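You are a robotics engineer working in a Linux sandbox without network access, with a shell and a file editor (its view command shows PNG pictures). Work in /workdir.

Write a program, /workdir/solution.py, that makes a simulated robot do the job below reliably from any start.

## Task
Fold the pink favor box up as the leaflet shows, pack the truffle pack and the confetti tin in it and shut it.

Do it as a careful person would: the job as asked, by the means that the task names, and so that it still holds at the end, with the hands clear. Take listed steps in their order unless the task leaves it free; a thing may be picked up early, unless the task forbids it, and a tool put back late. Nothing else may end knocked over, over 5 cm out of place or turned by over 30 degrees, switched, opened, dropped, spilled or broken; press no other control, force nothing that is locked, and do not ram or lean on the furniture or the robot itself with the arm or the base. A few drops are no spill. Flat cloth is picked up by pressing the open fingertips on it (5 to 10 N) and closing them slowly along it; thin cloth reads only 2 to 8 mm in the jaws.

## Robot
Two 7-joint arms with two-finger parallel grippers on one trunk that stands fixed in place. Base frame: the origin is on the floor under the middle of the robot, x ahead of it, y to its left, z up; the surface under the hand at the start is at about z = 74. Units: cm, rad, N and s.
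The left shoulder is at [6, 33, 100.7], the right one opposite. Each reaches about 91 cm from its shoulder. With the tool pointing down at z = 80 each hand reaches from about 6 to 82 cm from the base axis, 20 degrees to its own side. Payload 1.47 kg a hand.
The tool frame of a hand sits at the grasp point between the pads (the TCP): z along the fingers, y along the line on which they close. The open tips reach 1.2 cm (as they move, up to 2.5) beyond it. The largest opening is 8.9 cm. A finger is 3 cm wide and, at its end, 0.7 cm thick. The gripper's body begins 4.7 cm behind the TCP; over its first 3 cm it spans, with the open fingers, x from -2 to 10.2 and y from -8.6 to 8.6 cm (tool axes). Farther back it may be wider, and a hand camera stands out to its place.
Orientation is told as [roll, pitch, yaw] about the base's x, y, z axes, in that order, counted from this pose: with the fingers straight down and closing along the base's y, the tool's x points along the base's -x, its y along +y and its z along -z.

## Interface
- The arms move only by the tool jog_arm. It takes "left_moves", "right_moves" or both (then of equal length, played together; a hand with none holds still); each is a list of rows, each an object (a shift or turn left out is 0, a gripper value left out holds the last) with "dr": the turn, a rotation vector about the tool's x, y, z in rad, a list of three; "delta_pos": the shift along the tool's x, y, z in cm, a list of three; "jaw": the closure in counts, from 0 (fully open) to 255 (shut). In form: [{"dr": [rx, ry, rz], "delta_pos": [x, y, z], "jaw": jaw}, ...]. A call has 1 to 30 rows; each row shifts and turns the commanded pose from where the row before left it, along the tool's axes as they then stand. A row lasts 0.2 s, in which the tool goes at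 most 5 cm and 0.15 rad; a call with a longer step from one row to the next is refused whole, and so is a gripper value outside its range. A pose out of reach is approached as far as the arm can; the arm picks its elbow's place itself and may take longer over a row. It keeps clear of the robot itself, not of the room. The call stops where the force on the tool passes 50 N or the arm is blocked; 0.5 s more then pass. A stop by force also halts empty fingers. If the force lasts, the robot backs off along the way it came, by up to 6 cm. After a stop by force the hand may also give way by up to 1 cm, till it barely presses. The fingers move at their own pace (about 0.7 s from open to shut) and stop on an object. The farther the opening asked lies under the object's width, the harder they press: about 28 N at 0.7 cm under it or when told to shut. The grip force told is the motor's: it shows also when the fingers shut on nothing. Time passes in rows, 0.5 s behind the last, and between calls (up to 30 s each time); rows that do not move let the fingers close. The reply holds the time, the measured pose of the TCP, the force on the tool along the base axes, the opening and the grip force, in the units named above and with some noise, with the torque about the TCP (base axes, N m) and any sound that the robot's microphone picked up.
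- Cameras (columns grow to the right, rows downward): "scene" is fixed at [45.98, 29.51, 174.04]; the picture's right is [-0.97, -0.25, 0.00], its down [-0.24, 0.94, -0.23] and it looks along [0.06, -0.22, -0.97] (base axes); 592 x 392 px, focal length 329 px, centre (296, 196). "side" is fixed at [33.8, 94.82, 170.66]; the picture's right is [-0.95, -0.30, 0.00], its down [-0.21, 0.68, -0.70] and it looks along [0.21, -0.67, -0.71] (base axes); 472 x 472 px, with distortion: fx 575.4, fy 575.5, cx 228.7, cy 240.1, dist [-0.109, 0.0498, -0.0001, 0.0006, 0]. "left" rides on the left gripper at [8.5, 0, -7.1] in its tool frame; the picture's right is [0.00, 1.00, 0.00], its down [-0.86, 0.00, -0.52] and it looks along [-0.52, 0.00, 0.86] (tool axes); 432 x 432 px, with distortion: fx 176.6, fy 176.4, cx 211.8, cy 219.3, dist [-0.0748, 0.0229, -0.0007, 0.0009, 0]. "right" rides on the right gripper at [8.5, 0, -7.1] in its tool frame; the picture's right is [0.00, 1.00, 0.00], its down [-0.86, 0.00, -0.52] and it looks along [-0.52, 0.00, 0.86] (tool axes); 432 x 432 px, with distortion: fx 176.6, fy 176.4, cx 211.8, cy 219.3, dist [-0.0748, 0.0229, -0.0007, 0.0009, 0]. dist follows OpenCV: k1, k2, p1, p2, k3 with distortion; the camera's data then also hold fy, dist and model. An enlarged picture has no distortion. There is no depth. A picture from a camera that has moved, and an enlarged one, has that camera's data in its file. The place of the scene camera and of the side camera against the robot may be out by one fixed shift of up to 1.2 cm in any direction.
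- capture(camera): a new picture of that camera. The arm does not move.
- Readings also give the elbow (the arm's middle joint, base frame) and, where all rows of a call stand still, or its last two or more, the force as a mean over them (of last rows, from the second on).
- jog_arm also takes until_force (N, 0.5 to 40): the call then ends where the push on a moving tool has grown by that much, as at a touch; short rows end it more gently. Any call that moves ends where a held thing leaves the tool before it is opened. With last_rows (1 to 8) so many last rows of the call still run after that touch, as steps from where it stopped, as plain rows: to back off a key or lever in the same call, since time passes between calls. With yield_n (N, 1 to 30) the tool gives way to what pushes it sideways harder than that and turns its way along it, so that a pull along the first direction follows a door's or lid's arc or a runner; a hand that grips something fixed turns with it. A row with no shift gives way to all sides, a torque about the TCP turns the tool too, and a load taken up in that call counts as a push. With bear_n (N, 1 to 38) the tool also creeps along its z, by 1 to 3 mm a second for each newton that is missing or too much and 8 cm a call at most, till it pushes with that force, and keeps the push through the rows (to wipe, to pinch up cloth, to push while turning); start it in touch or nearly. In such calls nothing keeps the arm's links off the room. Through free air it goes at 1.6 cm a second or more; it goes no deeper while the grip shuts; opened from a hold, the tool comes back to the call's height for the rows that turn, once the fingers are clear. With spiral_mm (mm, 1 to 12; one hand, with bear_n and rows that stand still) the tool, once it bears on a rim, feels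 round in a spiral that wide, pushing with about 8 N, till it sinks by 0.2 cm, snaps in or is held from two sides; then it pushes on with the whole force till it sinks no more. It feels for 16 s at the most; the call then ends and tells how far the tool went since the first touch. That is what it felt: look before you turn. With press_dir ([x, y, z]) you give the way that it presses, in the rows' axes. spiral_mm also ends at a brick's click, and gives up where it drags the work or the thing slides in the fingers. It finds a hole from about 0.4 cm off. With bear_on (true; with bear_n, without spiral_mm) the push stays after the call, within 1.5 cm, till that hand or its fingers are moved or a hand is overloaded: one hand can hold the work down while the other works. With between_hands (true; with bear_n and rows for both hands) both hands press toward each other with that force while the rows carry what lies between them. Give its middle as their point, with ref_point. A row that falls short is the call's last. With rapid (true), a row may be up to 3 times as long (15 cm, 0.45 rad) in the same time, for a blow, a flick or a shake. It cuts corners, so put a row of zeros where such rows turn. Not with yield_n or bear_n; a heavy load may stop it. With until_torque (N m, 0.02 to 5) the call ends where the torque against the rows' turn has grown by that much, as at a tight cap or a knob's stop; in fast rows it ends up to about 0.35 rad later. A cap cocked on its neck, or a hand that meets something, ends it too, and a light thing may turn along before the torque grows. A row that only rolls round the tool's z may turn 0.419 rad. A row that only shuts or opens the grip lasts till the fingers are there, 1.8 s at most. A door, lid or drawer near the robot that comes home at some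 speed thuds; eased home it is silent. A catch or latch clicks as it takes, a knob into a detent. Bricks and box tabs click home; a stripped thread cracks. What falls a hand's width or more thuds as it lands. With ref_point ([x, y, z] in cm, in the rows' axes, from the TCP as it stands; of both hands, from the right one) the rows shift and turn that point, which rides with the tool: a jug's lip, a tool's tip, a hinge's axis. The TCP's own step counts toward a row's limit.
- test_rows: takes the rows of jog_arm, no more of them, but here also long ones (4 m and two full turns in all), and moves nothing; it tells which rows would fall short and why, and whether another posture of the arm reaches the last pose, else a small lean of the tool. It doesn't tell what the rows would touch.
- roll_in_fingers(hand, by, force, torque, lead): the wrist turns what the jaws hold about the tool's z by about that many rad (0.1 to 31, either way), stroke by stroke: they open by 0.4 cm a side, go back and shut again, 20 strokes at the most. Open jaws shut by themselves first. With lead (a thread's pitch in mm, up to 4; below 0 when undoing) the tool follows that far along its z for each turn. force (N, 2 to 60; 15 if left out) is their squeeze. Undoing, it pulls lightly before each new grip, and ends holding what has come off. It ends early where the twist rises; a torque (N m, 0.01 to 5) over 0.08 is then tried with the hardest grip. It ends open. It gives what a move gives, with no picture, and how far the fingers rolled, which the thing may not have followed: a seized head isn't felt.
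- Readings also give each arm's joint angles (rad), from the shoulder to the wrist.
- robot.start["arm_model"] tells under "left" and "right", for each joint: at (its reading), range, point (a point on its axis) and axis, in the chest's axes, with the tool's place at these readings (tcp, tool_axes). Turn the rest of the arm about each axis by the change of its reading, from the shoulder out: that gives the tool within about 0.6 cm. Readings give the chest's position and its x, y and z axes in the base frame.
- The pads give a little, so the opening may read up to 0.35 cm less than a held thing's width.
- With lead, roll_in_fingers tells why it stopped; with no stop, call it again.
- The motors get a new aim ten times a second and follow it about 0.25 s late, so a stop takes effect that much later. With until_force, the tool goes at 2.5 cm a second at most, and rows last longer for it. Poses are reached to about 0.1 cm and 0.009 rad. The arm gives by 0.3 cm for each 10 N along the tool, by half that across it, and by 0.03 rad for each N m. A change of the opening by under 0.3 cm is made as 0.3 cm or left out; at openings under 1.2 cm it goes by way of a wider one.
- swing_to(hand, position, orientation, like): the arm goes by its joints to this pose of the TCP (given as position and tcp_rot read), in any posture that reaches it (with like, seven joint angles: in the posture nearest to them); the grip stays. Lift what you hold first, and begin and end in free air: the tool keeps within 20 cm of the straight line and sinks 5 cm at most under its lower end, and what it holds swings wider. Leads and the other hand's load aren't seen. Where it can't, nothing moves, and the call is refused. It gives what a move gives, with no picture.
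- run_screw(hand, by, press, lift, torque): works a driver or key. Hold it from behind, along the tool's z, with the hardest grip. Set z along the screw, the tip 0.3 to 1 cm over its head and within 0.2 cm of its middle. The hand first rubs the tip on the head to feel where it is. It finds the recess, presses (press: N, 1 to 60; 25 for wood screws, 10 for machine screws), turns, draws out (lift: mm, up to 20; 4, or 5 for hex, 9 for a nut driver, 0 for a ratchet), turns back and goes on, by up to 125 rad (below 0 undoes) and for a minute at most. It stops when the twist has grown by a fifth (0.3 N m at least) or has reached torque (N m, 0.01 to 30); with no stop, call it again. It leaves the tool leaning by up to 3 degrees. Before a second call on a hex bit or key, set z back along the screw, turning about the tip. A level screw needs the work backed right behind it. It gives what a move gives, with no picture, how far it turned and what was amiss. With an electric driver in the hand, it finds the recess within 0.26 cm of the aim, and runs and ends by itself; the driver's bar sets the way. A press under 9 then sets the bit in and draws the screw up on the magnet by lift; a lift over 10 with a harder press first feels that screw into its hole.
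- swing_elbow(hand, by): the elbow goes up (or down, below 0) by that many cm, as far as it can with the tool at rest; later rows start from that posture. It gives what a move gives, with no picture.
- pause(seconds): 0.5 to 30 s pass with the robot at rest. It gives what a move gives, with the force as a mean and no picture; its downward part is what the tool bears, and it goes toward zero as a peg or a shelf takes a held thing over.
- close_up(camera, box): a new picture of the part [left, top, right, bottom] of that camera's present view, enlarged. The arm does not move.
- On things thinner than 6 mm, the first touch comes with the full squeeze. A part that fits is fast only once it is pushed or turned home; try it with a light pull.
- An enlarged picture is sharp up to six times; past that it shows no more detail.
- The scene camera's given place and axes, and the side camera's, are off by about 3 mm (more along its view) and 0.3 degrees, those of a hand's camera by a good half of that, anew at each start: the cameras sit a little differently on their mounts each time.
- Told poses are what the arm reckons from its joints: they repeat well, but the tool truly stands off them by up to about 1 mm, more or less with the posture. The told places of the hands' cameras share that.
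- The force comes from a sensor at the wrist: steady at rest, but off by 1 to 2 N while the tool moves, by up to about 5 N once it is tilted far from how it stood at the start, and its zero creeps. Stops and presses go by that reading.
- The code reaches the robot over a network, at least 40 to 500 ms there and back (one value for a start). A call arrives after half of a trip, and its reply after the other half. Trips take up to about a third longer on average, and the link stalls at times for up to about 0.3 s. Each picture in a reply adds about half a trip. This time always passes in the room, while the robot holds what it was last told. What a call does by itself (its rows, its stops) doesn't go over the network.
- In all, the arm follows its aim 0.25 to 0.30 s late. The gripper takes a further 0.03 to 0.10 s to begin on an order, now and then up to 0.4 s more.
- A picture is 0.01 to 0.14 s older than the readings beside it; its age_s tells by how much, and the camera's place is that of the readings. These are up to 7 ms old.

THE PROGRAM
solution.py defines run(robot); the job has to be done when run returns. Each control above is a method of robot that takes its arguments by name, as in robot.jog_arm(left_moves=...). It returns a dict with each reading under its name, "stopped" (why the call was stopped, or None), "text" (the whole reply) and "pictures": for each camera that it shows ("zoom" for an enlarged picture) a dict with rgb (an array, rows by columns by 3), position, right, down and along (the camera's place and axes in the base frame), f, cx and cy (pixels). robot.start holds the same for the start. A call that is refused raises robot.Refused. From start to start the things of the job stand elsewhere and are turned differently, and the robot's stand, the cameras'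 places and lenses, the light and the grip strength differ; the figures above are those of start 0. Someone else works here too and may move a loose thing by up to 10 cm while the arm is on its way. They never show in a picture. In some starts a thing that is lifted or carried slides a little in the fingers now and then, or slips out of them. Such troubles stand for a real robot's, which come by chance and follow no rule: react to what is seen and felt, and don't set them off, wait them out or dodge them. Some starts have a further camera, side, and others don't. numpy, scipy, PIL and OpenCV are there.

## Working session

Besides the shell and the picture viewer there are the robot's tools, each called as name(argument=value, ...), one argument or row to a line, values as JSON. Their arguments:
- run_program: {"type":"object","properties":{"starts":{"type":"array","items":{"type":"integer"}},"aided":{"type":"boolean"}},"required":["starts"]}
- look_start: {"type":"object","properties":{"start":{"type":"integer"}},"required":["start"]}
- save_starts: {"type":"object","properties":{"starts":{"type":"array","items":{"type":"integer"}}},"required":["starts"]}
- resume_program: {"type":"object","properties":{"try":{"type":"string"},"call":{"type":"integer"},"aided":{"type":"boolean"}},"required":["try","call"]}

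Start 0 reads:
time_s: 0.0
left_position: [42.96, 17.12, 104.35]
left_tcp_rot: [0.002, 0.0, -0.003]
left_contact_force: [0.0, 0.0, 0.0]
left_ft_torque: [0.0, 0.0, 0.0]
left_gripper_width: 8.89
left_grip_force: 0.1
left_joint angles: [0.691, -0.269, -0.25, 2.091, -0.07, 1.312, -2.677]
left_elbow: [4.59, 35.8, 130.3]
right_position: [44.18, -13.78, 99.18]
right_tcp_rot: [0.0, 0.0, 0.0]
right_contact_force: [0.0, 0.0, 0.0]
right_ft_torque: [0.0, 0.0, 0.0]
right_gripper_width: 8.89
right_grip_force: 0.1
right_joint angles: [0.918, -0.171, -0.424, 2.136, -0.077, 1.162, -2.613]
right_elbow: [7.59, -34.49, 130.39]
chest position: [0.01, 0.0, 100.71]
chest axes: [[1.0, 0.0, 0.0], [0.0, 1.0, 0.0], [0.0, 0.0, 1.0]]
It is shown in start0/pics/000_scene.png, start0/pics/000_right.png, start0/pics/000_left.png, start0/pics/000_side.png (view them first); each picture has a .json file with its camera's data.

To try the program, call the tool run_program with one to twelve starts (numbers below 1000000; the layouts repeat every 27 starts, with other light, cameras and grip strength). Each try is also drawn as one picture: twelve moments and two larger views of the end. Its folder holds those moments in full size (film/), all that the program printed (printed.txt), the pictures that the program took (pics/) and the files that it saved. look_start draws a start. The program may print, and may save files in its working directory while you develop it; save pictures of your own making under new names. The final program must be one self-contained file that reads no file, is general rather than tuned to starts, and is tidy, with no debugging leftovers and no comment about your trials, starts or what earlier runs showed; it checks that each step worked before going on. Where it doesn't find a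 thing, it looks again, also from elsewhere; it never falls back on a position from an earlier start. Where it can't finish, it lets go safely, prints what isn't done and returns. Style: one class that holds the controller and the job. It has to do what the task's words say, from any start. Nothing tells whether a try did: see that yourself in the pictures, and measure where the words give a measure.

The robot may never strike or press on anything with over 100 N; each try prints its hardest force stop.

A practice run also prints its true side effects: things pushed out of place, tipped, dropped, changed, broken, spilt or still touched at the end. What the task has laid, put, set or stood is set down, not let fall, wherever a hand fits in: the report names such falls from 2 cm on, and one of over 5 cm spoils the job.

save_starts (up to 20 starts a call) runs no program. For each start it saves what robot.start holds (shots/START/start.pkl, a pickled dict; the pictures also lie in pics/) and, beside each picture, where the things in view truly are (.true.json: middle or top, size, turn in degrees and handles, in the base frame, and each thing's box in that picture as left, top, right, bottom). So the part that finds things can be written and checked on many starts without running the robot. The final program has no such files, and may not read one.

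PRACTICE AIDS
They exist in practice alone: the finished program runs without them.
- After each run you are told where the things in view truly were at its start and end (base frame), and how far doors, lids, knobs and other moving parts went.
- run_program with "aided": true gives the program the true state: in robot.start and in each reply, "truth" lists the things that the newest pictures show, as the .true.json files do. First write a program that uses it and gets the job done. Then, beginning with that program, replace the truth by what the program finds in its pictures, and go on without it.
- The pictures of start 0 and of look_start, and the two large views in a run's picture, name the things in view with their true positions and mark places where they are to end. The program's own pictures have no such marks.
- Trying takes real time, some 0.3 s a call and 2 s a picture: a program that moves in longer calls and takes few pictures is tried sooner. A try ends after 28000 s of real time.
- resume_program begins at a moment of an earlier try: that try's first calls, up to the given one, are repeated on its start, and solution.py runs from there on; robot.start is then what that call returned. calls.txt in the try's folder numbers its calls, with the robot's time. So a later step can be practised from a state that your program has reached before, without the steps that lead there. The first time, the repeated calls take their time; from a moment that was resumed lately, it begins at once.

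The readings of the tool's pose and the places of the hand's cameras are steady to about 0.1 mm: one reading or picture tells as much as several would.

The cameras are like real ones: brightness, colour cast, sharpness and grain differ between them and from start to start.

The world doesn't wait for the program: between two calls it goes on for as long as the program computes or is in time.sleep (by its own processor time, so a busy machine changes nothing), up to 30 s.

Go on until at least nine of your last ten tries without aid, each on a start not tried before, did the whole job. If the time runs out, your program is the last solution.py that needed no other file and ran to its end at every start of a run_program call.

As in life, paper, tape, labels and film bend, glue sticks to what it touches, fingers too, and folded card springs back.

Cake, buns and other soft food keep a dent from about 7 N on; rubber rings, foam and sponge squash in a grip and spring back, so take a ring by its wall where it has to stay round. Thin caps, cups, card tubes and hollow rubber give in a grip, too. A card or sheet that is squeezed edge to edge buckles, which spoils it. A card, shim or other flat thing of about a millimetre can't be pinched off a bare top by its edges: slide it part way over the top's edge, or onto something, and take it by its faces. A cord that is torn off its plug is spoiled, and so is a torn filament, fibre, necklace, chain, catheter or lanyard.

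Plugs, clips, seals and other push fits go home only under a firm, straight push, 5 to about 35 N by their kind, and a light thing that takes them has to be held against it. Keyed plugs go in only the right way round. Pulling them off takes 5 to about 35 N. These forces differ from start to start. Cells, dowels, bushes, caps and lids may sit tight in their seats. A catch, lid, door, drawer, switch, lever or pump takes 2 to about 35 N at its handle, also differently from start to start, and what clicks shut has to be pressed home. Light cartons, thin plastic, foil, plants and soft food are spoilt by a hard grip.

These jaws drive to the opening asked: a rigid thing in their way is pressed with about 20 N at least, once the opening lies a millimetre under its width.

```bash
cd /workdir; ls -laR . | head -50; cat start0/pics/*.json
```

```text
.:
total 16
drwxr-xr-x  4 agent agent 4096 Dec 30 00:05 .
drwxr-xr-x 22 root  root  4096 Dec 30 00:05 ..
drwxr-xr-x  2 agent agent 4096 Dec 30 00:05 pics
drwxr-xr-x  3 agent agent 4096 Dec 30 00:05 start0

./pics:
total 8
drwxr-xr-x 2 agent agent 4096 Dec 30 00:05 .
drwxr-xr-x 4 agent agent 4096 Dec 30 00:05 ..

./start0:
total 12
drwxr-xr-x 3 agent agent 4096 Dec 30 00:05 .
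drwxr-xr-x 4 agent agent 4096 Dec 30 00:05 ..
drwxr-xr-x 2 agent agent 4096 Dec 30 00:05 pics

./start0/pics:
total 1332
drwxr-xr-x 2 agent agent   4096 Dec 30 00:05 .
drwxr-xr-x 3 agent agent   4096 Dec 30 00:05 ..
-rw-r--r-- 1 agent agent    272 Jan  1  1970 000_left.json
-rw-r--r-- 1 agent agent 308746 Jan  1  1970 000_left.png
-rw-r--r-- 1 agent agent    272 Jan  1  1970 000_right.json
-rw-r--r-- 1 agent agent 255895 Jan  1  1970 000_right.png
-rw-r--r-- 1 agent agent    194 Jan  1  1970 000_scene.json
-rw-r--r-- 1 agent agent 398065 Jan  1  1970 000_scene.png
-rw-r--r-- 1 agent agent    273 Jan  1  1970 000_side.json
-rw-r--r-- 1 agent agent 368147 Jan  1  1970 000_side.png
{"position": [34.48, 17.16, 111.58], "right": [0.002, 1.0, 0.0011], "down": [0.8564, -0.0022, 0.5164], "along": [0.5164, -0.0001, -0.8564], "f": 176.6, "cx": 211.8, "cy": 219.3, "fy": 176.4, "dist": [-0.0748, 0.0229, -0.0007, 0.0009, 0], "model": "radial", "age_s": 0.052}{"position": [35.67, -13.77, 106.25], "right": [-0.0007, 1.0, -0.0004], "down": [0.8567, 0.0007, 0.5157], "along": [0.5157, -0.0, -0.8567], "f": 176.6, "cx": 211.8, "cy": 219.3, "fy": 176.4, "dist": [-0.0748, 0.0229, -0.0007, 0.0009, 0], "model": "radial", "age_s": 0.036}{"position": [45.98, 29.51, 174.04], "right": [-0.968, -0.2509, 0.0], "down": [-0.2442, 0.9421, -0.23], "along": [0.0577, -0.2227, -0.9732], "f": 329.3, "cx": 296.0, "cy": 196.0, "age_s": 0.029}{"position": [33.8, 94.82, 170.66], "right": [-0.954, -0.2998, 0.0], "down": [-0.2133, 0.6787, -0.7027], "along": [0.2107, -0.6704, -0.7115], "f": 575.4, "cx": 228.7, "cy": 240.1, "fy": 575.5, "dist": [-0.109, 0.0498, -0.0001, 0.0006, 0], "model": "radial", "age_s": 0.032}
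```

View /workdir/start0/pics/000_scene.png

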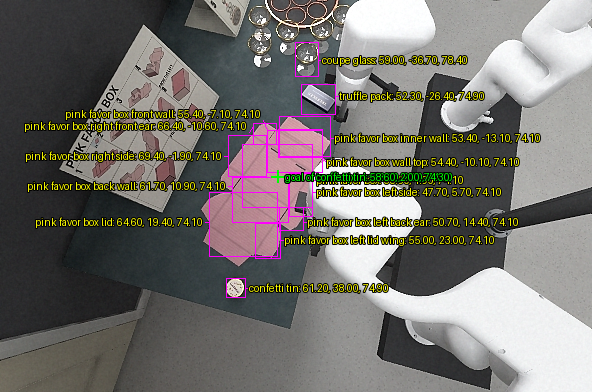

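View /workdir/start0/pics/000_right.png

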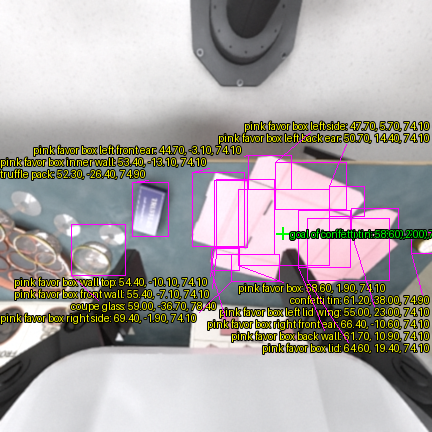

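View /workdir/start0/pics/000_left.png

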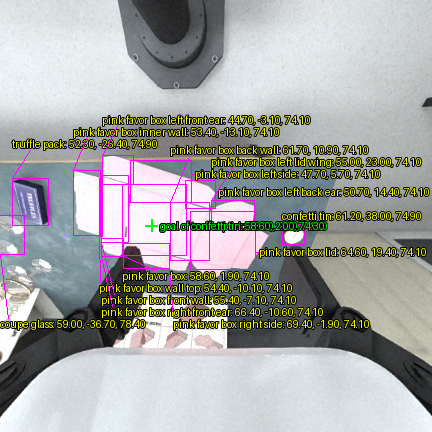

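View /workdir/start0/pics/000_side.png

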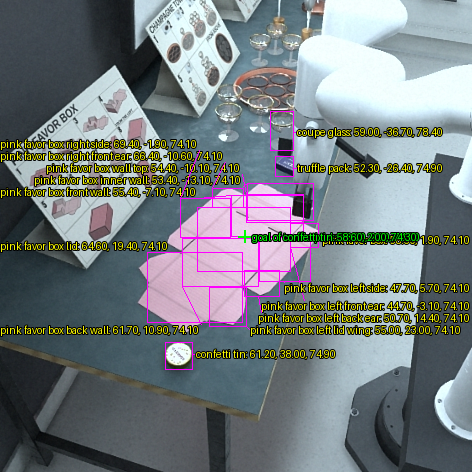

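save_starts(
  starts=[0,1,2,3,4,5,6,7,8,9,10,11,12,13,14,15,16,17,18,19],
)

```text
shots/0: start.pkl, pics/000_scene.true.json, pics/000_right.true.json, pics/000_left.true.json, pics/000_side.true.json
shots/1: start.pkl, pics/000_scene.true.json, pics/000_right.true.json, pics/000_left.true.json, pics/000_side.true.json
shots/2: start.pkl, pics/000_scene.true.json, pics/000_right.true.json, pics/000_left.true.json, pics/000_side.true.json
shots/3: start.pkl, pics/000_scene.true.json, pics/000_right.true.json, pics/000_left.true.json, pics/000_side.true.json
shots/4: start.pkl, pics/000_scene.true.json, pics/000_right.true.json, pics/000_left.true.json, pics/000_side.true.json
shots/5: start.pkl, pics/000_scene.true.json, pics/000_right.true.json, pics/000_left.true.json, pics/000_side.true.json
shots/6: start.pkl, pics/000_scene.true.json, pics/000_right.true.json, pics/000_left.true.json, pics/000_side.true.json
shots/7: start.pkl, pics/000_scene.true.json, pics/000_right.true.json, pics/000_left.true.json, pics/000_side.true.json
shots/8: start.pkl, pics/000_scene.true.json, pics/000_right.true.json, pics/000_left.true.json, pics/000_side.true.json
shots/9: start.pkl, pics/000_scene.true.json, pics/000_right.true.json, pics/000_left.true.json, pics/000_side.true.json
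shots/10: start.pkl, pics/000_scene.true.json, pics/000_right.true.json, pics/000_left.true.json, pics/000_side.true.json
shots/11: start.pkl, pics/000_scene.true.json, pics/000_right.true.json, pics/000_left.true.json, pics/000_side.true.json
shots/12: start.pkl, pics/000_scene.true.json, pics/000_right.true.json, pics/000_left.true.json, pics/000_side.true.json
shots/13: start.pkl, pics/000_scene.true.json, pics/000_right.true.json, pics/000_left.true.json, pics/000_side.true.json
shots/14: start.pkl, pics/000_scene.true.json, pics/000_right.true.json, pics/000_left.true.json, pics/000_side.true.json
shots/15: start.pkl, pics/000_scene.true.json, pics/000_right.true.json, pics/000_left.true.json, pics/000_side.true.json
shots/16: start.pkl, pics/000_scene.true.json, pics/000_right.true.json, pics/000_left.true.json, pics/000_side.true.json
shots/17: start.pkl, pics/000_scene.true.json, pics/000_right.true.json, pics/000_left.true.json, pics/000_side.true.json
shots/18: start.pkl, pics/000_scene.true.json, pics/000_right.true.json, pics/000_left.true.json, pics/000_side.true.json
shots/19: start.pkl, pics/000_scene.true.json, pics/000_right.true.json, pics/000_left.true.json, pics/000_side.true.json
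```

```bash
cd /workdir; nproc; free -g; python3 -c "import numpy, scipy, cv2, PIL, sys; print(sys.version, numpy.__version__, scipy.__version__, cv2.__version__)"; pip list 2>/dev/null | head -50
```

```text
2
               total        used        free      shared  buff/cache   available
Mem:               3           0           3           0           0           3
Swap:              0           0           0
3.13.15 (main, Aug  5 2026, 12:25:43) [GCC 15.3.0] 2.3.5 1.16.1 4.12.0
```

save_starts(
  starts=[20,21,22,23,24,25,26],
)

```text
shots/20: start.pkl, pics/000_scene.true.json, pics/000_right.true.json, pics/000_left.true.json, pics/000_side.true.json
shots/21: start.pkl, pics/000_scene.true.json, pics/000_right.true.json, pics/000_left.true.json, pics/000_side.true.json
shots/22: start.pkl, pics/000_scene.true.json, pics/000_right.true.json, pics/000_left.true.json, pics/000_side.true.json
shots/23: start.pkl, pics/000_scene.true.json, pics/000_right.true.json, pics/000_left.true.json, pics/000_side.true.json
shots/24: start.pkl, pics/000_scene.true.json, pics/000_right.true.json, pics/000_left.true.json, pics/000_side.true.json
shots/25: start.pkl, pics/000_scene.true.json, pics/000_right.true.json, pics/000_left.true.json, pics/000_side.true.json
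shots/26: start.pkl, pics/000_scene.true.json, pics/000_right.true.json, pics/000_left.true.json, pics/000_side.true.json
```

```bash
cd /workdir; ls shots/0 shots/0/pics; cat shots/0/pics/000_scene.true.json; python3 -c "
import pickle
s=pickle.load(open('shots/0/start.pkl','rb'))
for k,v in s.items():
    if k=='pictures':
        for c,p in v.items(): print(c,{a:(b if a!='rgb' else b.shape) for a,b in p.items()})
    else: print(k,v)
"
```

```text
shots/0:
pics
start.pkl

shots/0/pics:
000_left.json
000_left.png
000_left.true.json
000_right.json
000_right.png
000_right.true.json
000_scene.json
000_scene.png
000_scene.true.json
000_side.json
000_side.png
000_side.true.json
{"time_s": 0.0, "things": [{"name": "pink favor box", "centre": [58.6, 1.9, 74.1], "size": [17.3, 13.3, 0.3], "yaw": -19.0, "tilt": 0, "foot_top_z": [74.0, 74.3], "box": [242, 144, 312, 207]}, {"name": "truffle pack", "centre": [52.3, -26.4, 74.9], "size": [10.5, 5.0, 1.9], "yaw": -20.0, "tilt": 0, "foot_top_z": [74.0, 75.9], "box": [301, 84, 335, 114]}, {"name": "pink favor box inside", "top": [58.6, 2.0, 74.3], "size": [14.6, 9.6], "yaw": -19.0}, {"name": "confetti tin", "centre": [61.2, 38.0, 74.9], "size": [5.2, 5.2, 1.8], "yaw": -32.0, "tilt": 0, "foot_top_z": [74.0, 75.8], "box": [226, 278, 245, 297]}, {"name": "pink favor box inner wall", "centre": [53.4, -13.1, 74.1], "handles": [[52.7, -15.0, 74.1]], "moves": "turns", "axis": [-0.94, 0.33, 0.0], "pivot": [54.3, -10.4, 74.1], "now": -0.0, "shut_open": [90.0, 0.0], "box": [279, 116, 330, 156]}, {"name": "pink favor box left front ear", "centre": [44.7, -3.1, 74.1], "handles": [[45.0, -5.6, 74.1]], "moves": "turns", "axis": [-0.94, 0.33, 0.0], "pivot": [45.6, -0.3, 74.1], "now": -0.0, "shut_open": [90.0, 0.0]}, {"name": "pink favor box wall top",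 "centre": [54.4, -10.1, 74.1], "moves": "turns", "axis": [-0.94, 0.33, 0.0], "pivot": [54.5, -9.8, 74.1], "now": -0.0, "shut_open": [90.0, 0.0], "box": [278, 129, 322, 157]}, {"name": "pink favor box front wall", "centre": [55.4, -7.1, 74.1], "moves": "turns", "axis": [-0.94, 0.33, 0.0], "pivot": [56.4, -4.4, 74.1], "now": -0.0, "shut_open": [90.0, 0.0], "box": [267, 130, 322, 172]}, {"name": "pink favor box left back ear", "centre": [50.7, 14.4, 74.1], "handles": [[52.5, 16.2, 74.1]], "moves": "turns", "axis": [0.94, -0.33, 0.0], "pivot": [49.7, 11.6, 74.1], "now": 0.0, "shut_open": [90.0, 0.0], "box": [279, 207, 303, 230]}, {"name": "pink favor box left side", "centre": [47.7, 5.7, 74.1], "moves": "turns", "axis": [0.33, 0.94, 0.0], "pivot": [50.4, 4.7, 74.1], "now": -0.0, "shut_open": [90.0, 0.0], "box": [289, 173, 312, 216]}, {"name": "pink favor box left lid wing", "centre": [55.0, 23.0, 74.1], "handles": [[53.6, 25.0, 74.1]], "moves": "turns", "axis": [0.33, 0.94, 0.0], "pivot": [56.9, 22.1, 74.1], "now": 0.0, "shut_open": [90.0, 0.0], "box": [255, 223, 280, 258]}, {"name": "pink favor box right front ear", "centre": [66.4, -10.6, 74.1], "handles": [[65.2, -12.6, 74.1]], "moves": "turns", "axis": [-0.94, 0.33, 0.0], "pivot": [67.4, -7.9, 74.1], "now": -0.0, "shut_open": [90.0, 0.0], "box": [253, 123, 276, 144]}, {"name": "coupe glass", "centre": [59.0, -36.7, 78.4], "size": [7.3, 7.3, 8.8], "yaw": -90.0, "tilt": 0, "foot_top_z": [74.0, 82.8], "box": [295, 42, 318, 76]}, {"name": "pink favor box back wall", "centre": [61.7, 10.9, 74.1], "moves": "turns", "axis": [0.94, -0.33, 0.0], "pivot": [60.8, 8.2, 74.1], "now": -0.0, "shut_open": [90.0, 0.0], "box": [232, 177, 288, 222]}, {"name": "pink favor box lid", "centre": [64.6, 19.4, 74.1], "moves": "turns", "axis": [0.94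, -0.33, 0.0], "pivot": [62.6, 13.6, 74.1], "now": -0.0, "shut_open": [90.0, 0.0], "box": [209, 192, 277, 256]}, {"name": "pink favor box right side", "centre": [69.4, -1.9, 74.1], "moves": "turns", "axis": [-0.33, -0.94, 0.0], "pivot": [66.7, -1.0, 74.1], "now": -0.0, "shut_open": [90.0, 0.0], "box": [228, 135, 266, 176]}]}stopped None
text time_s: 0.0
left_position: [42.96, 17.12, 104.35]
left_tcp_rot: [0.002, 0.0, -0.003]
left_contact_force: [0.0, 0.0, 0.0]
left_ft_torque: [0.0, 0.0, 0.0]
left_gripper_width: 8.89
left_grip_force: 0.1
left_joint angles: [0.691, -0.269, -0.25, 2.091, -0.07, 1.312, -2.677]
left_elbow: [4.59, 35.8, 130.3]
right_position: [44.18, -13.78, 99.18]
right_tcp_rot: [0.0, 0.0, 0.0]
right_contact_force: [0.0, 0.0, 0.0]
right_ft_torque: [0.0, 0.0, 0.0]
right_gripper_width: 8.89
right_grip_force: 0.1
right_joint angles: [0.918, -0.171, -0.424, 2.136, -0.077, 1.162, -2.613]
right_elbow: [7.59, -34.49, 130.39]
chest position: [0.01, 0.0, 100.71]
chest axes: [[1.0, 0.0, 0.0], [0.0, 1.0, 0.0], [0.0, 0.0, 1.0]]
time_s 0.0
left_position [42.96, 17.12, 104.35]
left_tcp_rot [0.002, 0.0, -0.003]
left_contact_force [0.0, 0.0, 0.0]
left_ft_torque [0.0, 0.0, 0.0]
left_gripper_width 8.89
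left_grip_force 0.1
left_joint angles [0.691, -0.269, -0.25, 2.091, -0.07, 1.312, -2.677]
left_elbow [4.59, 35.8, 130.3]
right_position [44.18, -13.78, 99.18]
right_tcp_rot [0.0, 0.0, 0.0]
right_contact_force [0.0, 0.0, 0.0]
right_ft_torque [0.0, 0.0, 0.0]
right_gripper_width 8.89
right_grip_force 0.1
right_joint angles [0.918, -0.171, -0.424, 2.136, -0.077, 1.162, -2.613]
right_elbow [7.59, -34.49, 130.39]
chest position [0.01, 0.0, 100.71]
chest axes [[1.0, 0.0, 0.0], [0.0, 1.0, 0.0], [0.0, 0.0, 1.0]]
scene {'position': array([ 45.98,  29.51, 174.04]), 'right': array([-0.968 , -0.2509,  0.    ]), 'down': array([-0.2442,  0.9421, -0.23  ]), 'along': array([ 0.0577, -0.2227, -0.9732]), 'f': 329.3, 'cx': 296.0, 'cy': 196.0, 'age_s': 0.029, 'rgb': (392, 592, 3)}
right {'position': array([ 35.67, -13.77, 106.25]), 'right': array([-7.e-04,  1.e+00, -4.e-04]), 'down': array([8.567e-01, 7.000e-04, 5.157e-01]), 'along': array([ 0.5157, -0.    , -0.8567]), 'f': 176.6, 'cx': 211.8, 'cy': 219.3, 'fy': 176.4, 'dist': array([-0.0748,  0.0229, -0.0007,  0.0009,  0.    ]), 'model': 'radial', 'age_s': 0.036, 'rgb': (432, 432, 3)}
left {'position': array([ 34.48,  17.16, 111.58]), 'right': array([0.002 , 1.    , 0.0011]), 'down': array([ 0.8564, -0.0022,  0.5164]), 'along': array([ 5.164e-01, -1.000e-04, -8.564e-01]), 'f': 176.6, 'cx': 211.8, 'cy': 219.3, 'fy': 176.4, 'dist': array([-0.0748,  0.0229, -0.0007,  0.0009,  0.    ]), 'model': 'radial', 'age_s': 0.052, 'rgb': (432, 432, 3)}
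side {'position': array([ 33.8 ,  94.82, 170.66]), 'right': array([-0.954 , -0.2998,  0.    ]), 'down': array([-0.2133,  0.6787, -0.7027]), 'along': array([ 0.2107, -0.6704, -0.7115]), 'f': 575.4, 'cx': 228.7, 'cy': 240.1, 'fy': 575.5, 'dist': array([-1.09e-01,  4.98e-02, -1.00e-04,  6.00e-04,  0.00e+00]), 'model': 'radial', 'age_s': 0.032, 'rgb': (472, 472, 3)}
arm_model {'left': {'at': [0.69098, -0.26948, -0.25011, 2.09108, -0.06981, 1.31284, -2.67716], 'range': [[-3.05433, 3.05433], [-2.02458, 2.05949], [-3.05433, 3.05433], [-0.05236, 3.15905], [-3.05433, 3.05433], [-1.65806, 3.10669], [-3.05433, 3.05433]], 'point': [[6.0, 33.0, 0.0], [6.0, 33.0, 0.0], [-0.01, 37.97, 28.24], [4.59, 35.85, 29.6], [36.16, 20.52, 28.33], [36.16, 20.52, 28.33], [42.95, 17.11, 18.63]], 'axis': [[0.0, 0.0, -1.0], [0.6373, 0.7706, 0.0], [0.2052, -0.1697, -0.9639], [0.4336, 0.8987, -0.0659], [-0.8633, 0.4353, 0.2553], [0.4506, 0.8927, 0.0015], [-0.0006, -0.0014, 1.0]], 'slides': [False, False, False, False, False, False, False], 'tcp': [42.96, 17.13, 3.65], 'tool_axes': [[-1.0, 0.003, -0.0006], [0.003, 1.0, 0.0014], [0.0006, 0.0014, -1.0]]}, 'right': {'at': [0.91787, -0.17087, -0.42429, 2.13698, -0.07627, 1.16187, -2.61206], 'range': [[-3.05433, 3.05433], [-2.02458, 2.05949], [-3.05433, 3.05433], [-0.05236, 3.15905], [-3.05433, 3.05433], [-1.65806, 3.10669], [-3.05433, 3.05433]], 'point': [[6.0, -33.0, 0.0], [6.0, -33.0, 0.0], [2.97, -36.96, 28.87], [7.55, -34.53, 29.69], [37.62, -17.61, 23.15], [37.62, -17.61, 23.15], [44.18, -13.77, 13.45]], 'axis': [[0.0, 0.0, 1.0], [-0.7943, 0.6075, 0.0], [-0.1033, -0.1351, 0.9854], [-0.4774, 0.8759, 0.07], [0.7918, 0.4634, -0.3978], [-0.5051, 0.8631, 0.0001], [-0.0002, 0.0, -1.0]], 'slides': [False, False, False, False, False, False, False], 'tcp': [44.18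, -13.77, -1.53], 'tool_axes': [[-1.0, 0.0, 0.0002], [0.0, 1.0, 0.0], [-0.0002, 0.0, -1.0]]}}
```

```bash
cd /workdir; mkdir -p tmp; cat > tools_view.py <<'E'
import pickle, numpy as np, cv2, json, glob
from PIL import Image
def load(n): return pickle.load(open(f'/workdir/shots/{n}/start.pkl','rb'))
def truth(n):
    d={}
    for f in glob.glob(f'/workdir/shots/{n}/pics/*.true.json'):
        for t in json.load(open(f))['things']: d[t['name']]=t
    return d
E
python3 -c "
from tools_view import *
s=load(0)
Image.fromarray(s['pictures']['side']['rgb']).resize((1416,1416),Image.LANCZOS).save('tmp/a.png')
Image.fromarray(s['pictures']['scene']['rgb']).resize((592*3,392*3),Image.LANCZOS).save('tmp/b.png')
for n in range(27):
    t=truth(n); s=load(n)
    b=t['pink favor box']
    print(n,list(s['pictures']),b['centre'],b['size'],b['yaw'],'|',[(k,t[k]['centre'],t[k]['size'],t[k]['yaw']) for k in t if 'box' not in k])
"
```

```text
0 ['scene', 'right', 'left', 'side'] [58.6, 1.9, 74.1] [17.3, 13.3, 0.3] -19.0 | [('truffle pack', [52.3, -26.4, 74.9], [10.5, 5.0, 1.9], -20.0), ('confetti tin', [61.2, 38.0, 74.9], [5.2, 5.2, 1.8], -32.0), ('coupe glass', [59.0, -36.7, 78.4], [7.3, 7.3, 8.8], -90.0)]
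1 ['scene', 'right', 'left', 'side'] [54.2, -0.4, 74.1] [17.3, 13.3, 0.3] 29.0 | [('truffle pack', [54.2, -25.6, 74.9], [10.5, 5.0, 1.9], 27.0), ('confetti tin', [70.8, 31.3, 74.9], [5.2, 5.2, 1.8], 13.0), ('coupe glass', [69.3, -36.2, 78.4], [7.3, 7.3, 8.8], -90.0)]
2 ['scene', 'right', 'left', 'side'] [64.1, -5.8, 74.1] [17.3, 13.3, 0.3] 23.0 | [('truffle pack', [80.8, -35.0, 74.9], [10.5, 5.0, 1.9], -17.0), ('confetti tin', [63.4, 27.2, 74.9], [5.2, 5.2, 1.8], -171.0), ('coupe glass', [51.0, -63.3, 78.4], [7.3, 7.3, 8.8], -90.0)]
3 ['scene', 'right', 'left', 'side'] [59.1, -5.1, 74.1] [17.3, 13.3, 0.3] -8.0 | [('truffle pack', [59.4, -32.6, 74.9], [10.5, 5.0, 1.9], 9.0), ('confetti tin', [74.6, 31.2, 74.9], [5.2, 5.2, 1.8], -76.0), ('coupe glass', [59.1, -41.6, 78.4], [7.3, 7.3, 8.8], -90.0)]
4 ['scene', 'right', 'left', 'side'] [61.8, -3.2, 74.1] [17.3, 13.3, 0.3] 34.0 | [('truffle pack', [60.6, -29.9, 74.9], [10.5, 5.0, 1.9], 143.0), ('confetti tin', [76.3, 23.5, 74.9], [5.2, 5.2, 1.8], -12.0), ('coupe glass', [56.0, -58.3, 78.4], [7.3, 7.3, 8.8], -90.0)]
5 ['scene', 'right', 'left', 'side'] [60.8, 7.9, 74.1] [17.3, 13.3, 0.3] 15.0 | [('truffle pack', [47.8, -25.4, 74.9], [10.5, 5.0, 1.9], -167.0), ('confetti tin', [79.6, 30.7, 74.9], [5.2, 5.2, 1.8], -95.0), ('coupe glass', [61.9, -43.1, 78.4], [7.3, 7.3, 8.8], -90.0)]
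6 ['scene', 'right', 'left', 'side'] [57.6, -2.4, 74.1] [17.3, 13.3, 0.3] 172.0 | [('truffle pack', [76.7, -31.5, 74.9], [10.5, 5.0, 1.9], -16.0), ('confetti tin', [57.3, 31.6, 74.9], [5.2, 5.2, 1.8], 30.0), ('coupe glass', [59.1, -46.6, 78.4], [7.3, 7.3, 8.8], -90.0)]
7 ['scene', 'right', 'left', 'side'] [52.1, -7.3, 74.1] [17.3, 13.3, 0.3] 10.0 | [('truffle pack', [76.3, -34.2, 74.9], [10.5, 5.0, 1.9], 9.0), ('confetti tin', [59.7, 28.1, 74.9], [5.2, 5.2, 1.8], -141.0), ('coupe glass', [54.1, -46.7, 78.4], [7.3, 7.3, 8.8], -90.0)]
8 ['scene', 'right', 'left', 'side'] [55.9, -7.0, 74.1] [17.3, 13.3, 0.3] 35.0 | [('truffle pack', [48.6, -30.3, 74.9], [10.5, 5.0, 1.9], -29.0), ('confetti tin', [68.6, 30.6, 74.9], [5.2, 5.2, 1.8], 58.0), ('coupe glass', [64.3, -41.2, 78.4], [7.3, 7.3, 8.8], -90.0)]
9 ['scene', 'right', 'left', 'side'] [52.3, -15.5, 74.1] [17.3, 13.3, 0.3] 27.0 | [('truffle pack', [49.0, -42.7, 74.9], [10.5, 5.0, 1.9], -175.0), ('confetti tin', [56.6, 19.2, 74.9], [5.2, 5.2, 1.8], -23.0), ('coupe glass', [54.1, -51.7, 78.4], [7.3, 7.3, 8.8], -90.0)]
10 ['scene', 'right', 'left', 'side'] [60.8, -2.4, 74.1] [17.3, 13.3, 0.3] -4.0 | [('truffle pack', [57.4, -31.9, 74.9], [10.5, 5.0, 1.9], 21.0), ('confetti tin', [56.8, 33.0, 74.9], [5.2, 5.2, 1.8], 157.0), ('coupe glass', [59.1, -41.6, 78.4], [7.3, 7.3, 8.8], -90.0)]
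11 ['scene', 'right', 'left', 'side'] [51.9, -8.0, 74.1] [17.3, 13.3, 0.3] -22.0 | [('truffle pack', [78.0, -32.1, 74.9], [10.5, 5.0, 1.9], -22.0), ('confetti tin', [59.9, 27.5, 74.9], [5.2, 5.2, 1.8], -50.0), ('coupe glass', [51.4, -90.3, 78.4], [7.3, 7.3, 8.8], -90.0), ('drip tray', [62.5, -73.5, 74.9], [25.8, 25.8, 1.9], -90.0)]
12 ['scene', 'right', 'left', 'side'] [46.9, -0.3, 74.1] [17.3, 13.3, 0.3] 1.0 | [('truffle pack', [52.1, -27.0, 74.9], [10.5, 5.0, 1.9], -3.0), ('confetti tin', [44.4, 36.7, 74.9], [5.2, 5.2, 1.8], 153.0)]
13 ['scene', 'right', 'left', 'side'] [57.5, -6.1, 74.1] [17.3, 13.3, 0.3] 10.0 | [('truffle pack', [61.3, -30.5, 74.9], [10.5, 5.0, 1.9], -75.0), ('confetti tin', [71.0, 24.3, 74.9], [5.2, 5.2, 1.8], -118.0), ('coupe glass', [56.5, -51.5, 78.4], [7.3, 7.3, 8.8], -90.0)]
14 ['scene', 'right', 'left', 'side'] [59.9, -7.4, 74.1] [17.3, 13.3, 0.3] 19.0 | [('truffle pack', [47.4, -28.2, 74.9], [10.5, 5.0, 1.9], -1.0), ('confetti tin', [61.9, 32.8, 74.9], [5.2, 5.2, 1.8], 71.0), ('coupe glass', [69.3, -41.2, 78.4], [7.3, 7.3, 8.8], -90.0)]
15 ['scene', 'right', 'left', 'side'] [57.3, 6.5, 74.1] [17.3, 13.3, 0.3] 18.0 | [('truffle pack', [44.0, -21.5, 74.9], [10.5, 5.0, 1.9], -18.0), ('confetti tin', [40.2, 38.9, 74.9], [5.2, 5.2, 1.8], -163.0), ('coupe glass', [64.3, -36.2, 78.4], [7.3, 7.3, 8.8], -90.0)]
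16 ['scene', 'right', 'left', 'side'] [61.7, -7.4, 74.1] [17.3, 13.3, 0.3] 6.0 | [('truffle pack', [67.3, -36.0, 74.9], [10.5, 5.0, 1.9], 162.0), ('confetti tin', [68.8, 27.8, 74.9], [5.2, 5.2, 1.8], 57.0), ('coupe glass', [59.1, -46.6, 78.4], [7.3, 7.3, 8.8], -90.0)]
17 ['scene', 'right', 'left', 'side'] [64.0, -14.9, 74.1] [17.3, 13.3, 0.3] -3.0 | [('truffle pack', [62.8, -39.7, 74.9], [10.5, 5.0, 1.9], 158.0), ('confetti tin', [61.2, 20.1, 74.9], [5.2, 5.2, 1.8], 177.0), ('coupe glass', [64.1, -51.6, 78.4], [7.3, 7.3, 8.8], -90.0)]
18 ['scene', 'right', 'left', 'side'] [61.1, 3.3, 74.1] [17.3, 13.3, 0.3] -5.0 | [('truffle pack', [63.4, -24.6, 74.9], [10.5, 5.0, 1.9], -28.0), ('confetti tin', [48.7, 41.6, 74.9], [5.2, 5.2, 1.8], -166.0), ('coupe glass', [46.5, -46.5, 78.4], [7.3, 7.3, 8.8], -90.0)]
19 ['scene', 'right', 'left', 'side'] [65.4, -4.3, 74.1] [17.3, 13.3, 0.3] 4.0 | [('truffle pack', [52.0, -24.8, 74.9], [10.5, 5.0, 1.9], 161.0), ('confetti tin', [58.3, 32.8, 74.9], [5.2, 5.2, 1.8], 45.0), ('coupe glass', [56.5, -46.5, 78.4], [7.3, 7.3, 8.8], -90.0)]
20 ['scene', 'right', 'left', 'side'] [56.3, -4.6, 74.1] [17.3, 13.3, 0.3] 0.0 | [('truffle pack', [54.7, -32.8, 74.9], [10.5, 5.0, 1.9], 177.0), ('confetti tin', [70.2, 27.6, 74.9], [5.2, 5.2, 1.8], -93.0), ('coupe glass', [69.3, -41.2, 78.4], [7.3, 7.3, 8.8], -90.0)]
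21 ['scene', 'right', 'left', 'side'] [59.7, -9.5, 74.1] [17.3, 13.3, 0.3] 4.0 | [('truffle pack', [51.0, -34.3, 74.9], [10.5, 5.0, 1.9], -26.0), ('confetti tin', [56.1, 27.1, 74.9], [5.2, 5.2, 1.8], 65.0), ('coupe glass', [54.1, -46.7, 78.4], [7.3, 7.3, 8.8], -90.0)]
22 ['scene', 'right', 'left', 'side'] [63.8, 8.9, 74.1] [17.3, 13.3, 0.3] 6.0 | [('truffle pack', [66.3, -20.2, 74.9], [10.5, 5.0, 1.9], 18.0), ('confetti tin', [75.8, 39.2, 74.9], [5.2, 5.2, 1.8], 154.0), ('coupe glass', [77.0, -41.1, 78.4], [7.3, 7.3, 8.8], -90.0), ('drip tray', [67.5, -58.5, 74.9], [25.8, 25.8, 1.9], -90.0)]
23 ['scene', 'right', 'left', 'side'] [56.4, -10.6, 74.1] [17.3, 13.3, 0.3] 2.0 | [('truffle pack', [45.5, -37.2, 74.9], [10.5, 5.0, 1.9], -6.0), ('confetti tin', [45.8, 27.1, 74.9], [5.2, 5.2, 1.8], -130.0), ('coupe glass', [54.1, -46.7, 78.4], [7.3, 7.3, 8.8], -90.0)]
24 ['scene', 'right', 'left', 'side'] [62.0, -5.1, 74.1] [17.3, 13.3, 0.3] 7.0 | [('truffle pack', [70.7, -26.8, 74.9], [10.5, 5.0, 1.9], 14.0), ('confetti tin', [53.6, 30.2, 74.9], [5.2, 5.2, 1.8], 70.0), ('coupe glass', [59.0, -36.6, 78.4], [7.3, 7.3, 8.8], -90.0)]
25 ['scene', 'right', 'left', 'side'] [50.4, -12.9, 74.1] [17.3, 13.3, 0.3] 21.0 | [('truffle pack', [43.0, -36.3, 74.9], [10.5, 5.0, 1.9], 176.0), ('confetti tin', [62.5, 26.3, 74.9], [5.2, 5.2, 1.8], 49.0), ('coupe glass', [49.1, -46.7, 78.4], [7.3, 7.3, 8.8], -90.0)]
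26 ['scene', 'right', 'left', 'side'] [57.9, -6.7, 74.1] [17.3, 13.3, 0.3] 23.0 | [('truffle pack', [48.8, -28.5, 74.9], [10.5, 5.0, 1.9], 174.0), ('confetti tin', [52.4, 32.3, 74.9], [5.2, 5.2, 1.8], 20.0), ('coupe glass', [72.1, -51.1, 78.4], [7.3, 7.3, 8.8], -90.0)]
```

View /workdir/tmp/a.png

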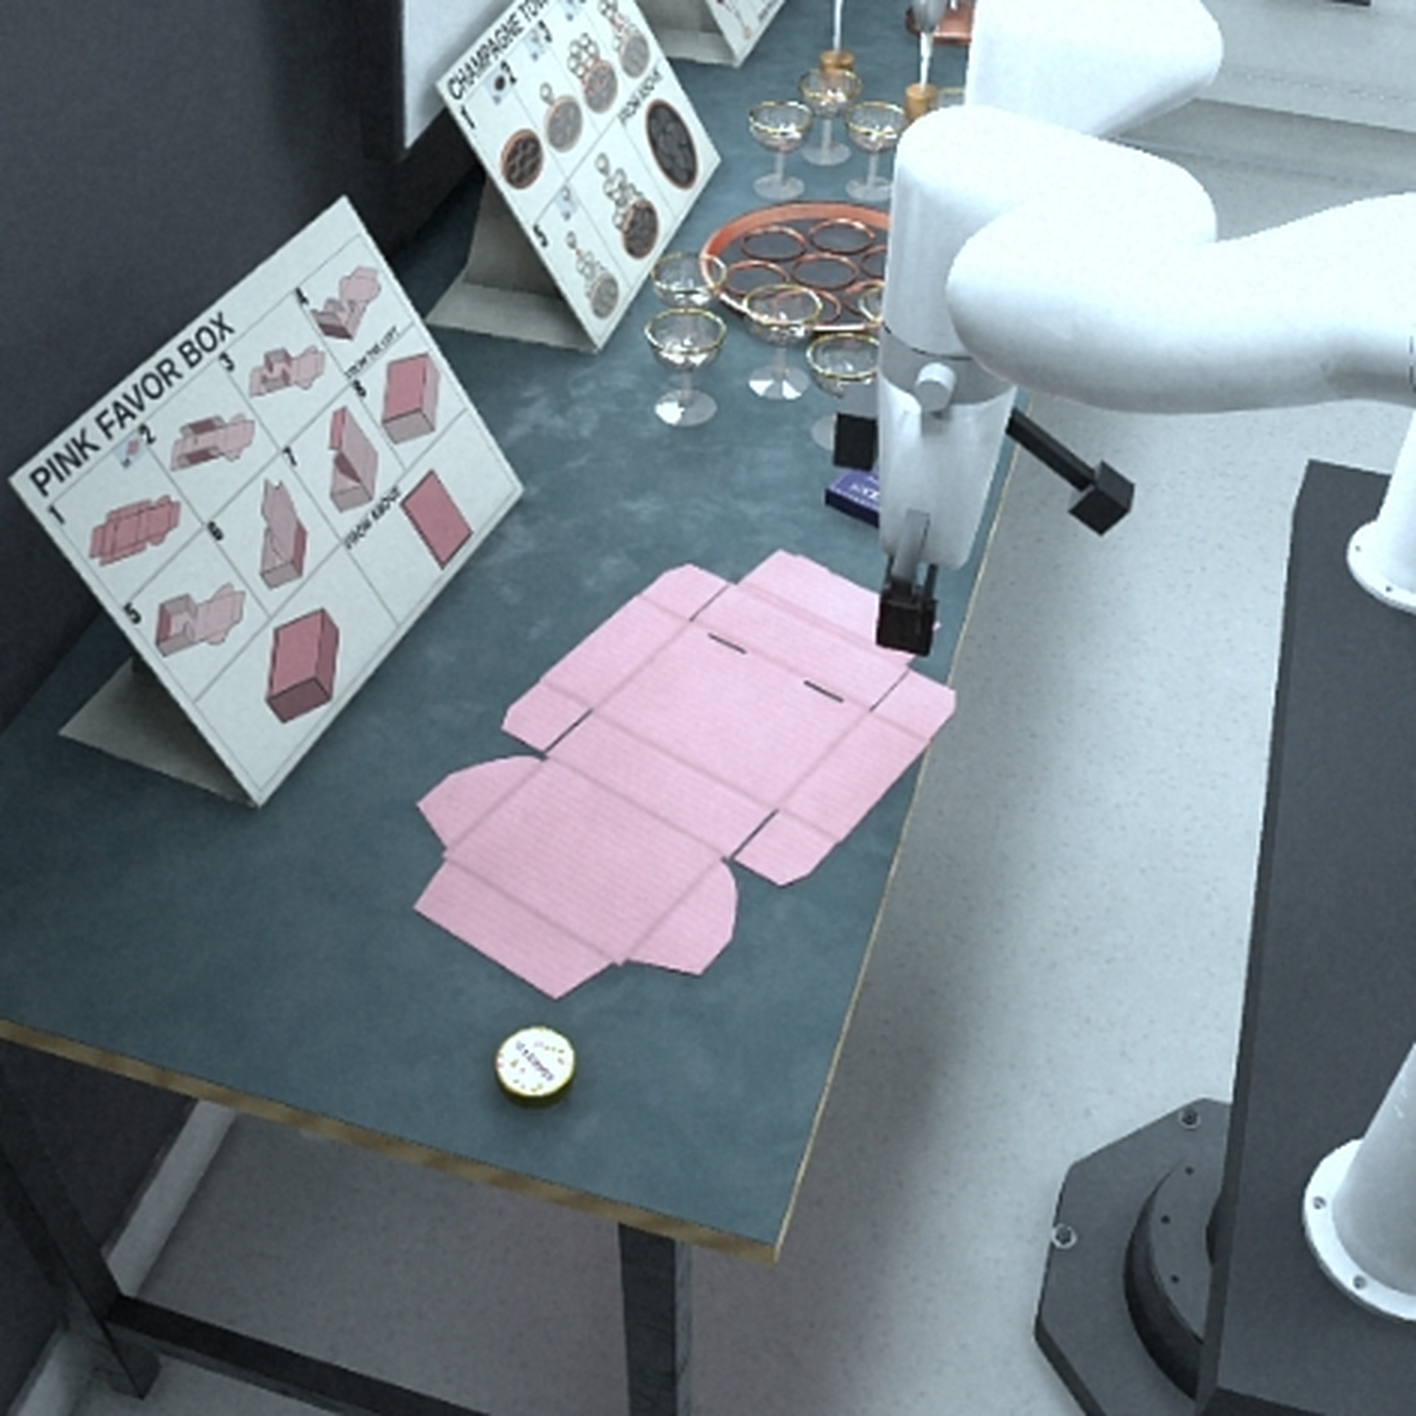

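View /workdir/tmp/b.png

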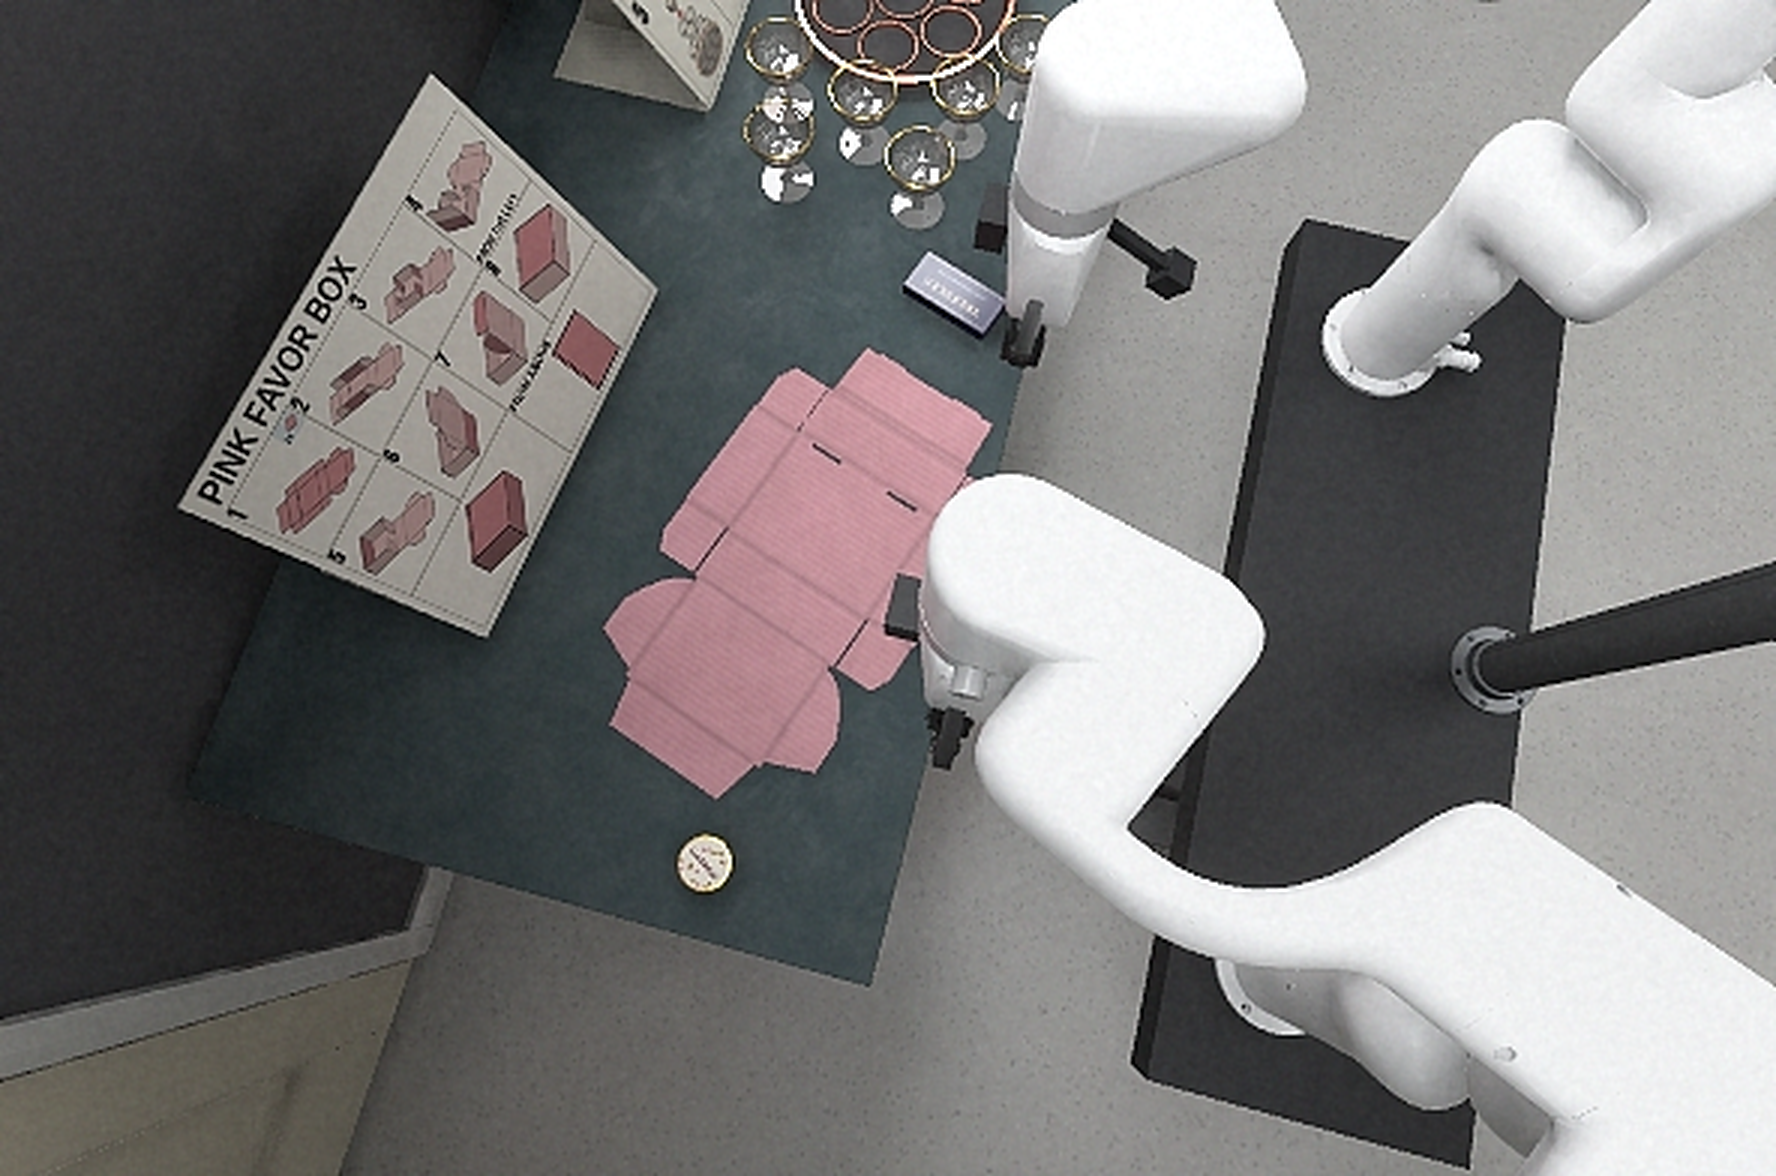

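```bash
cd /workdir; python3 -c "
from tools_view import *
for part,rng in enumerate([range(0,12),range(12,27)]):
    ims=[]
    for n in rng:
        im=load(n)['pictures']['scene']['rgb'].copy()
        cv2.putText(im,str(n),(5,25),0,0.8,(255,255,0),2); ims.append(im)
    rows=[np.hstack(ims[i:i+3]) for i in range(0,len(ims),3)]
    Image.fromarray(np.vstack(rows)).save(f'tmp/m{part}.png')
"
cat > solution.py <<'E'
import numpy as np
def run(robot):
    r=robot.close_up(camera='scene',box=[55,20,225,215])
    print(r['text'])
    print({k:(v if k!='rgb' else v.shape) for k,v in r['pictures']['zoom'].items()})
    r=robot.close_up(camera='side',box=[0,60,180,270])
    r=robot.close_up(camera='side',box=[10,130,110,230])
    r=robot.close_up(camera='side',box=[70,70,170,170])
    r=robot.close_up(camera='scene',box=[70,110,170,210])
    r=robot.close_up(camera='scene',box=[110,35,210,135])
    r=robot.close_up(camera='side',box=[130,170,330,370])
    r=robot.close_up(camera='side',box=[220,170,320,270])
    r=robot.close_up(camera='side',box=[130,240,230,340])
    print(r['text'])
E
```

```text
(no output)
```

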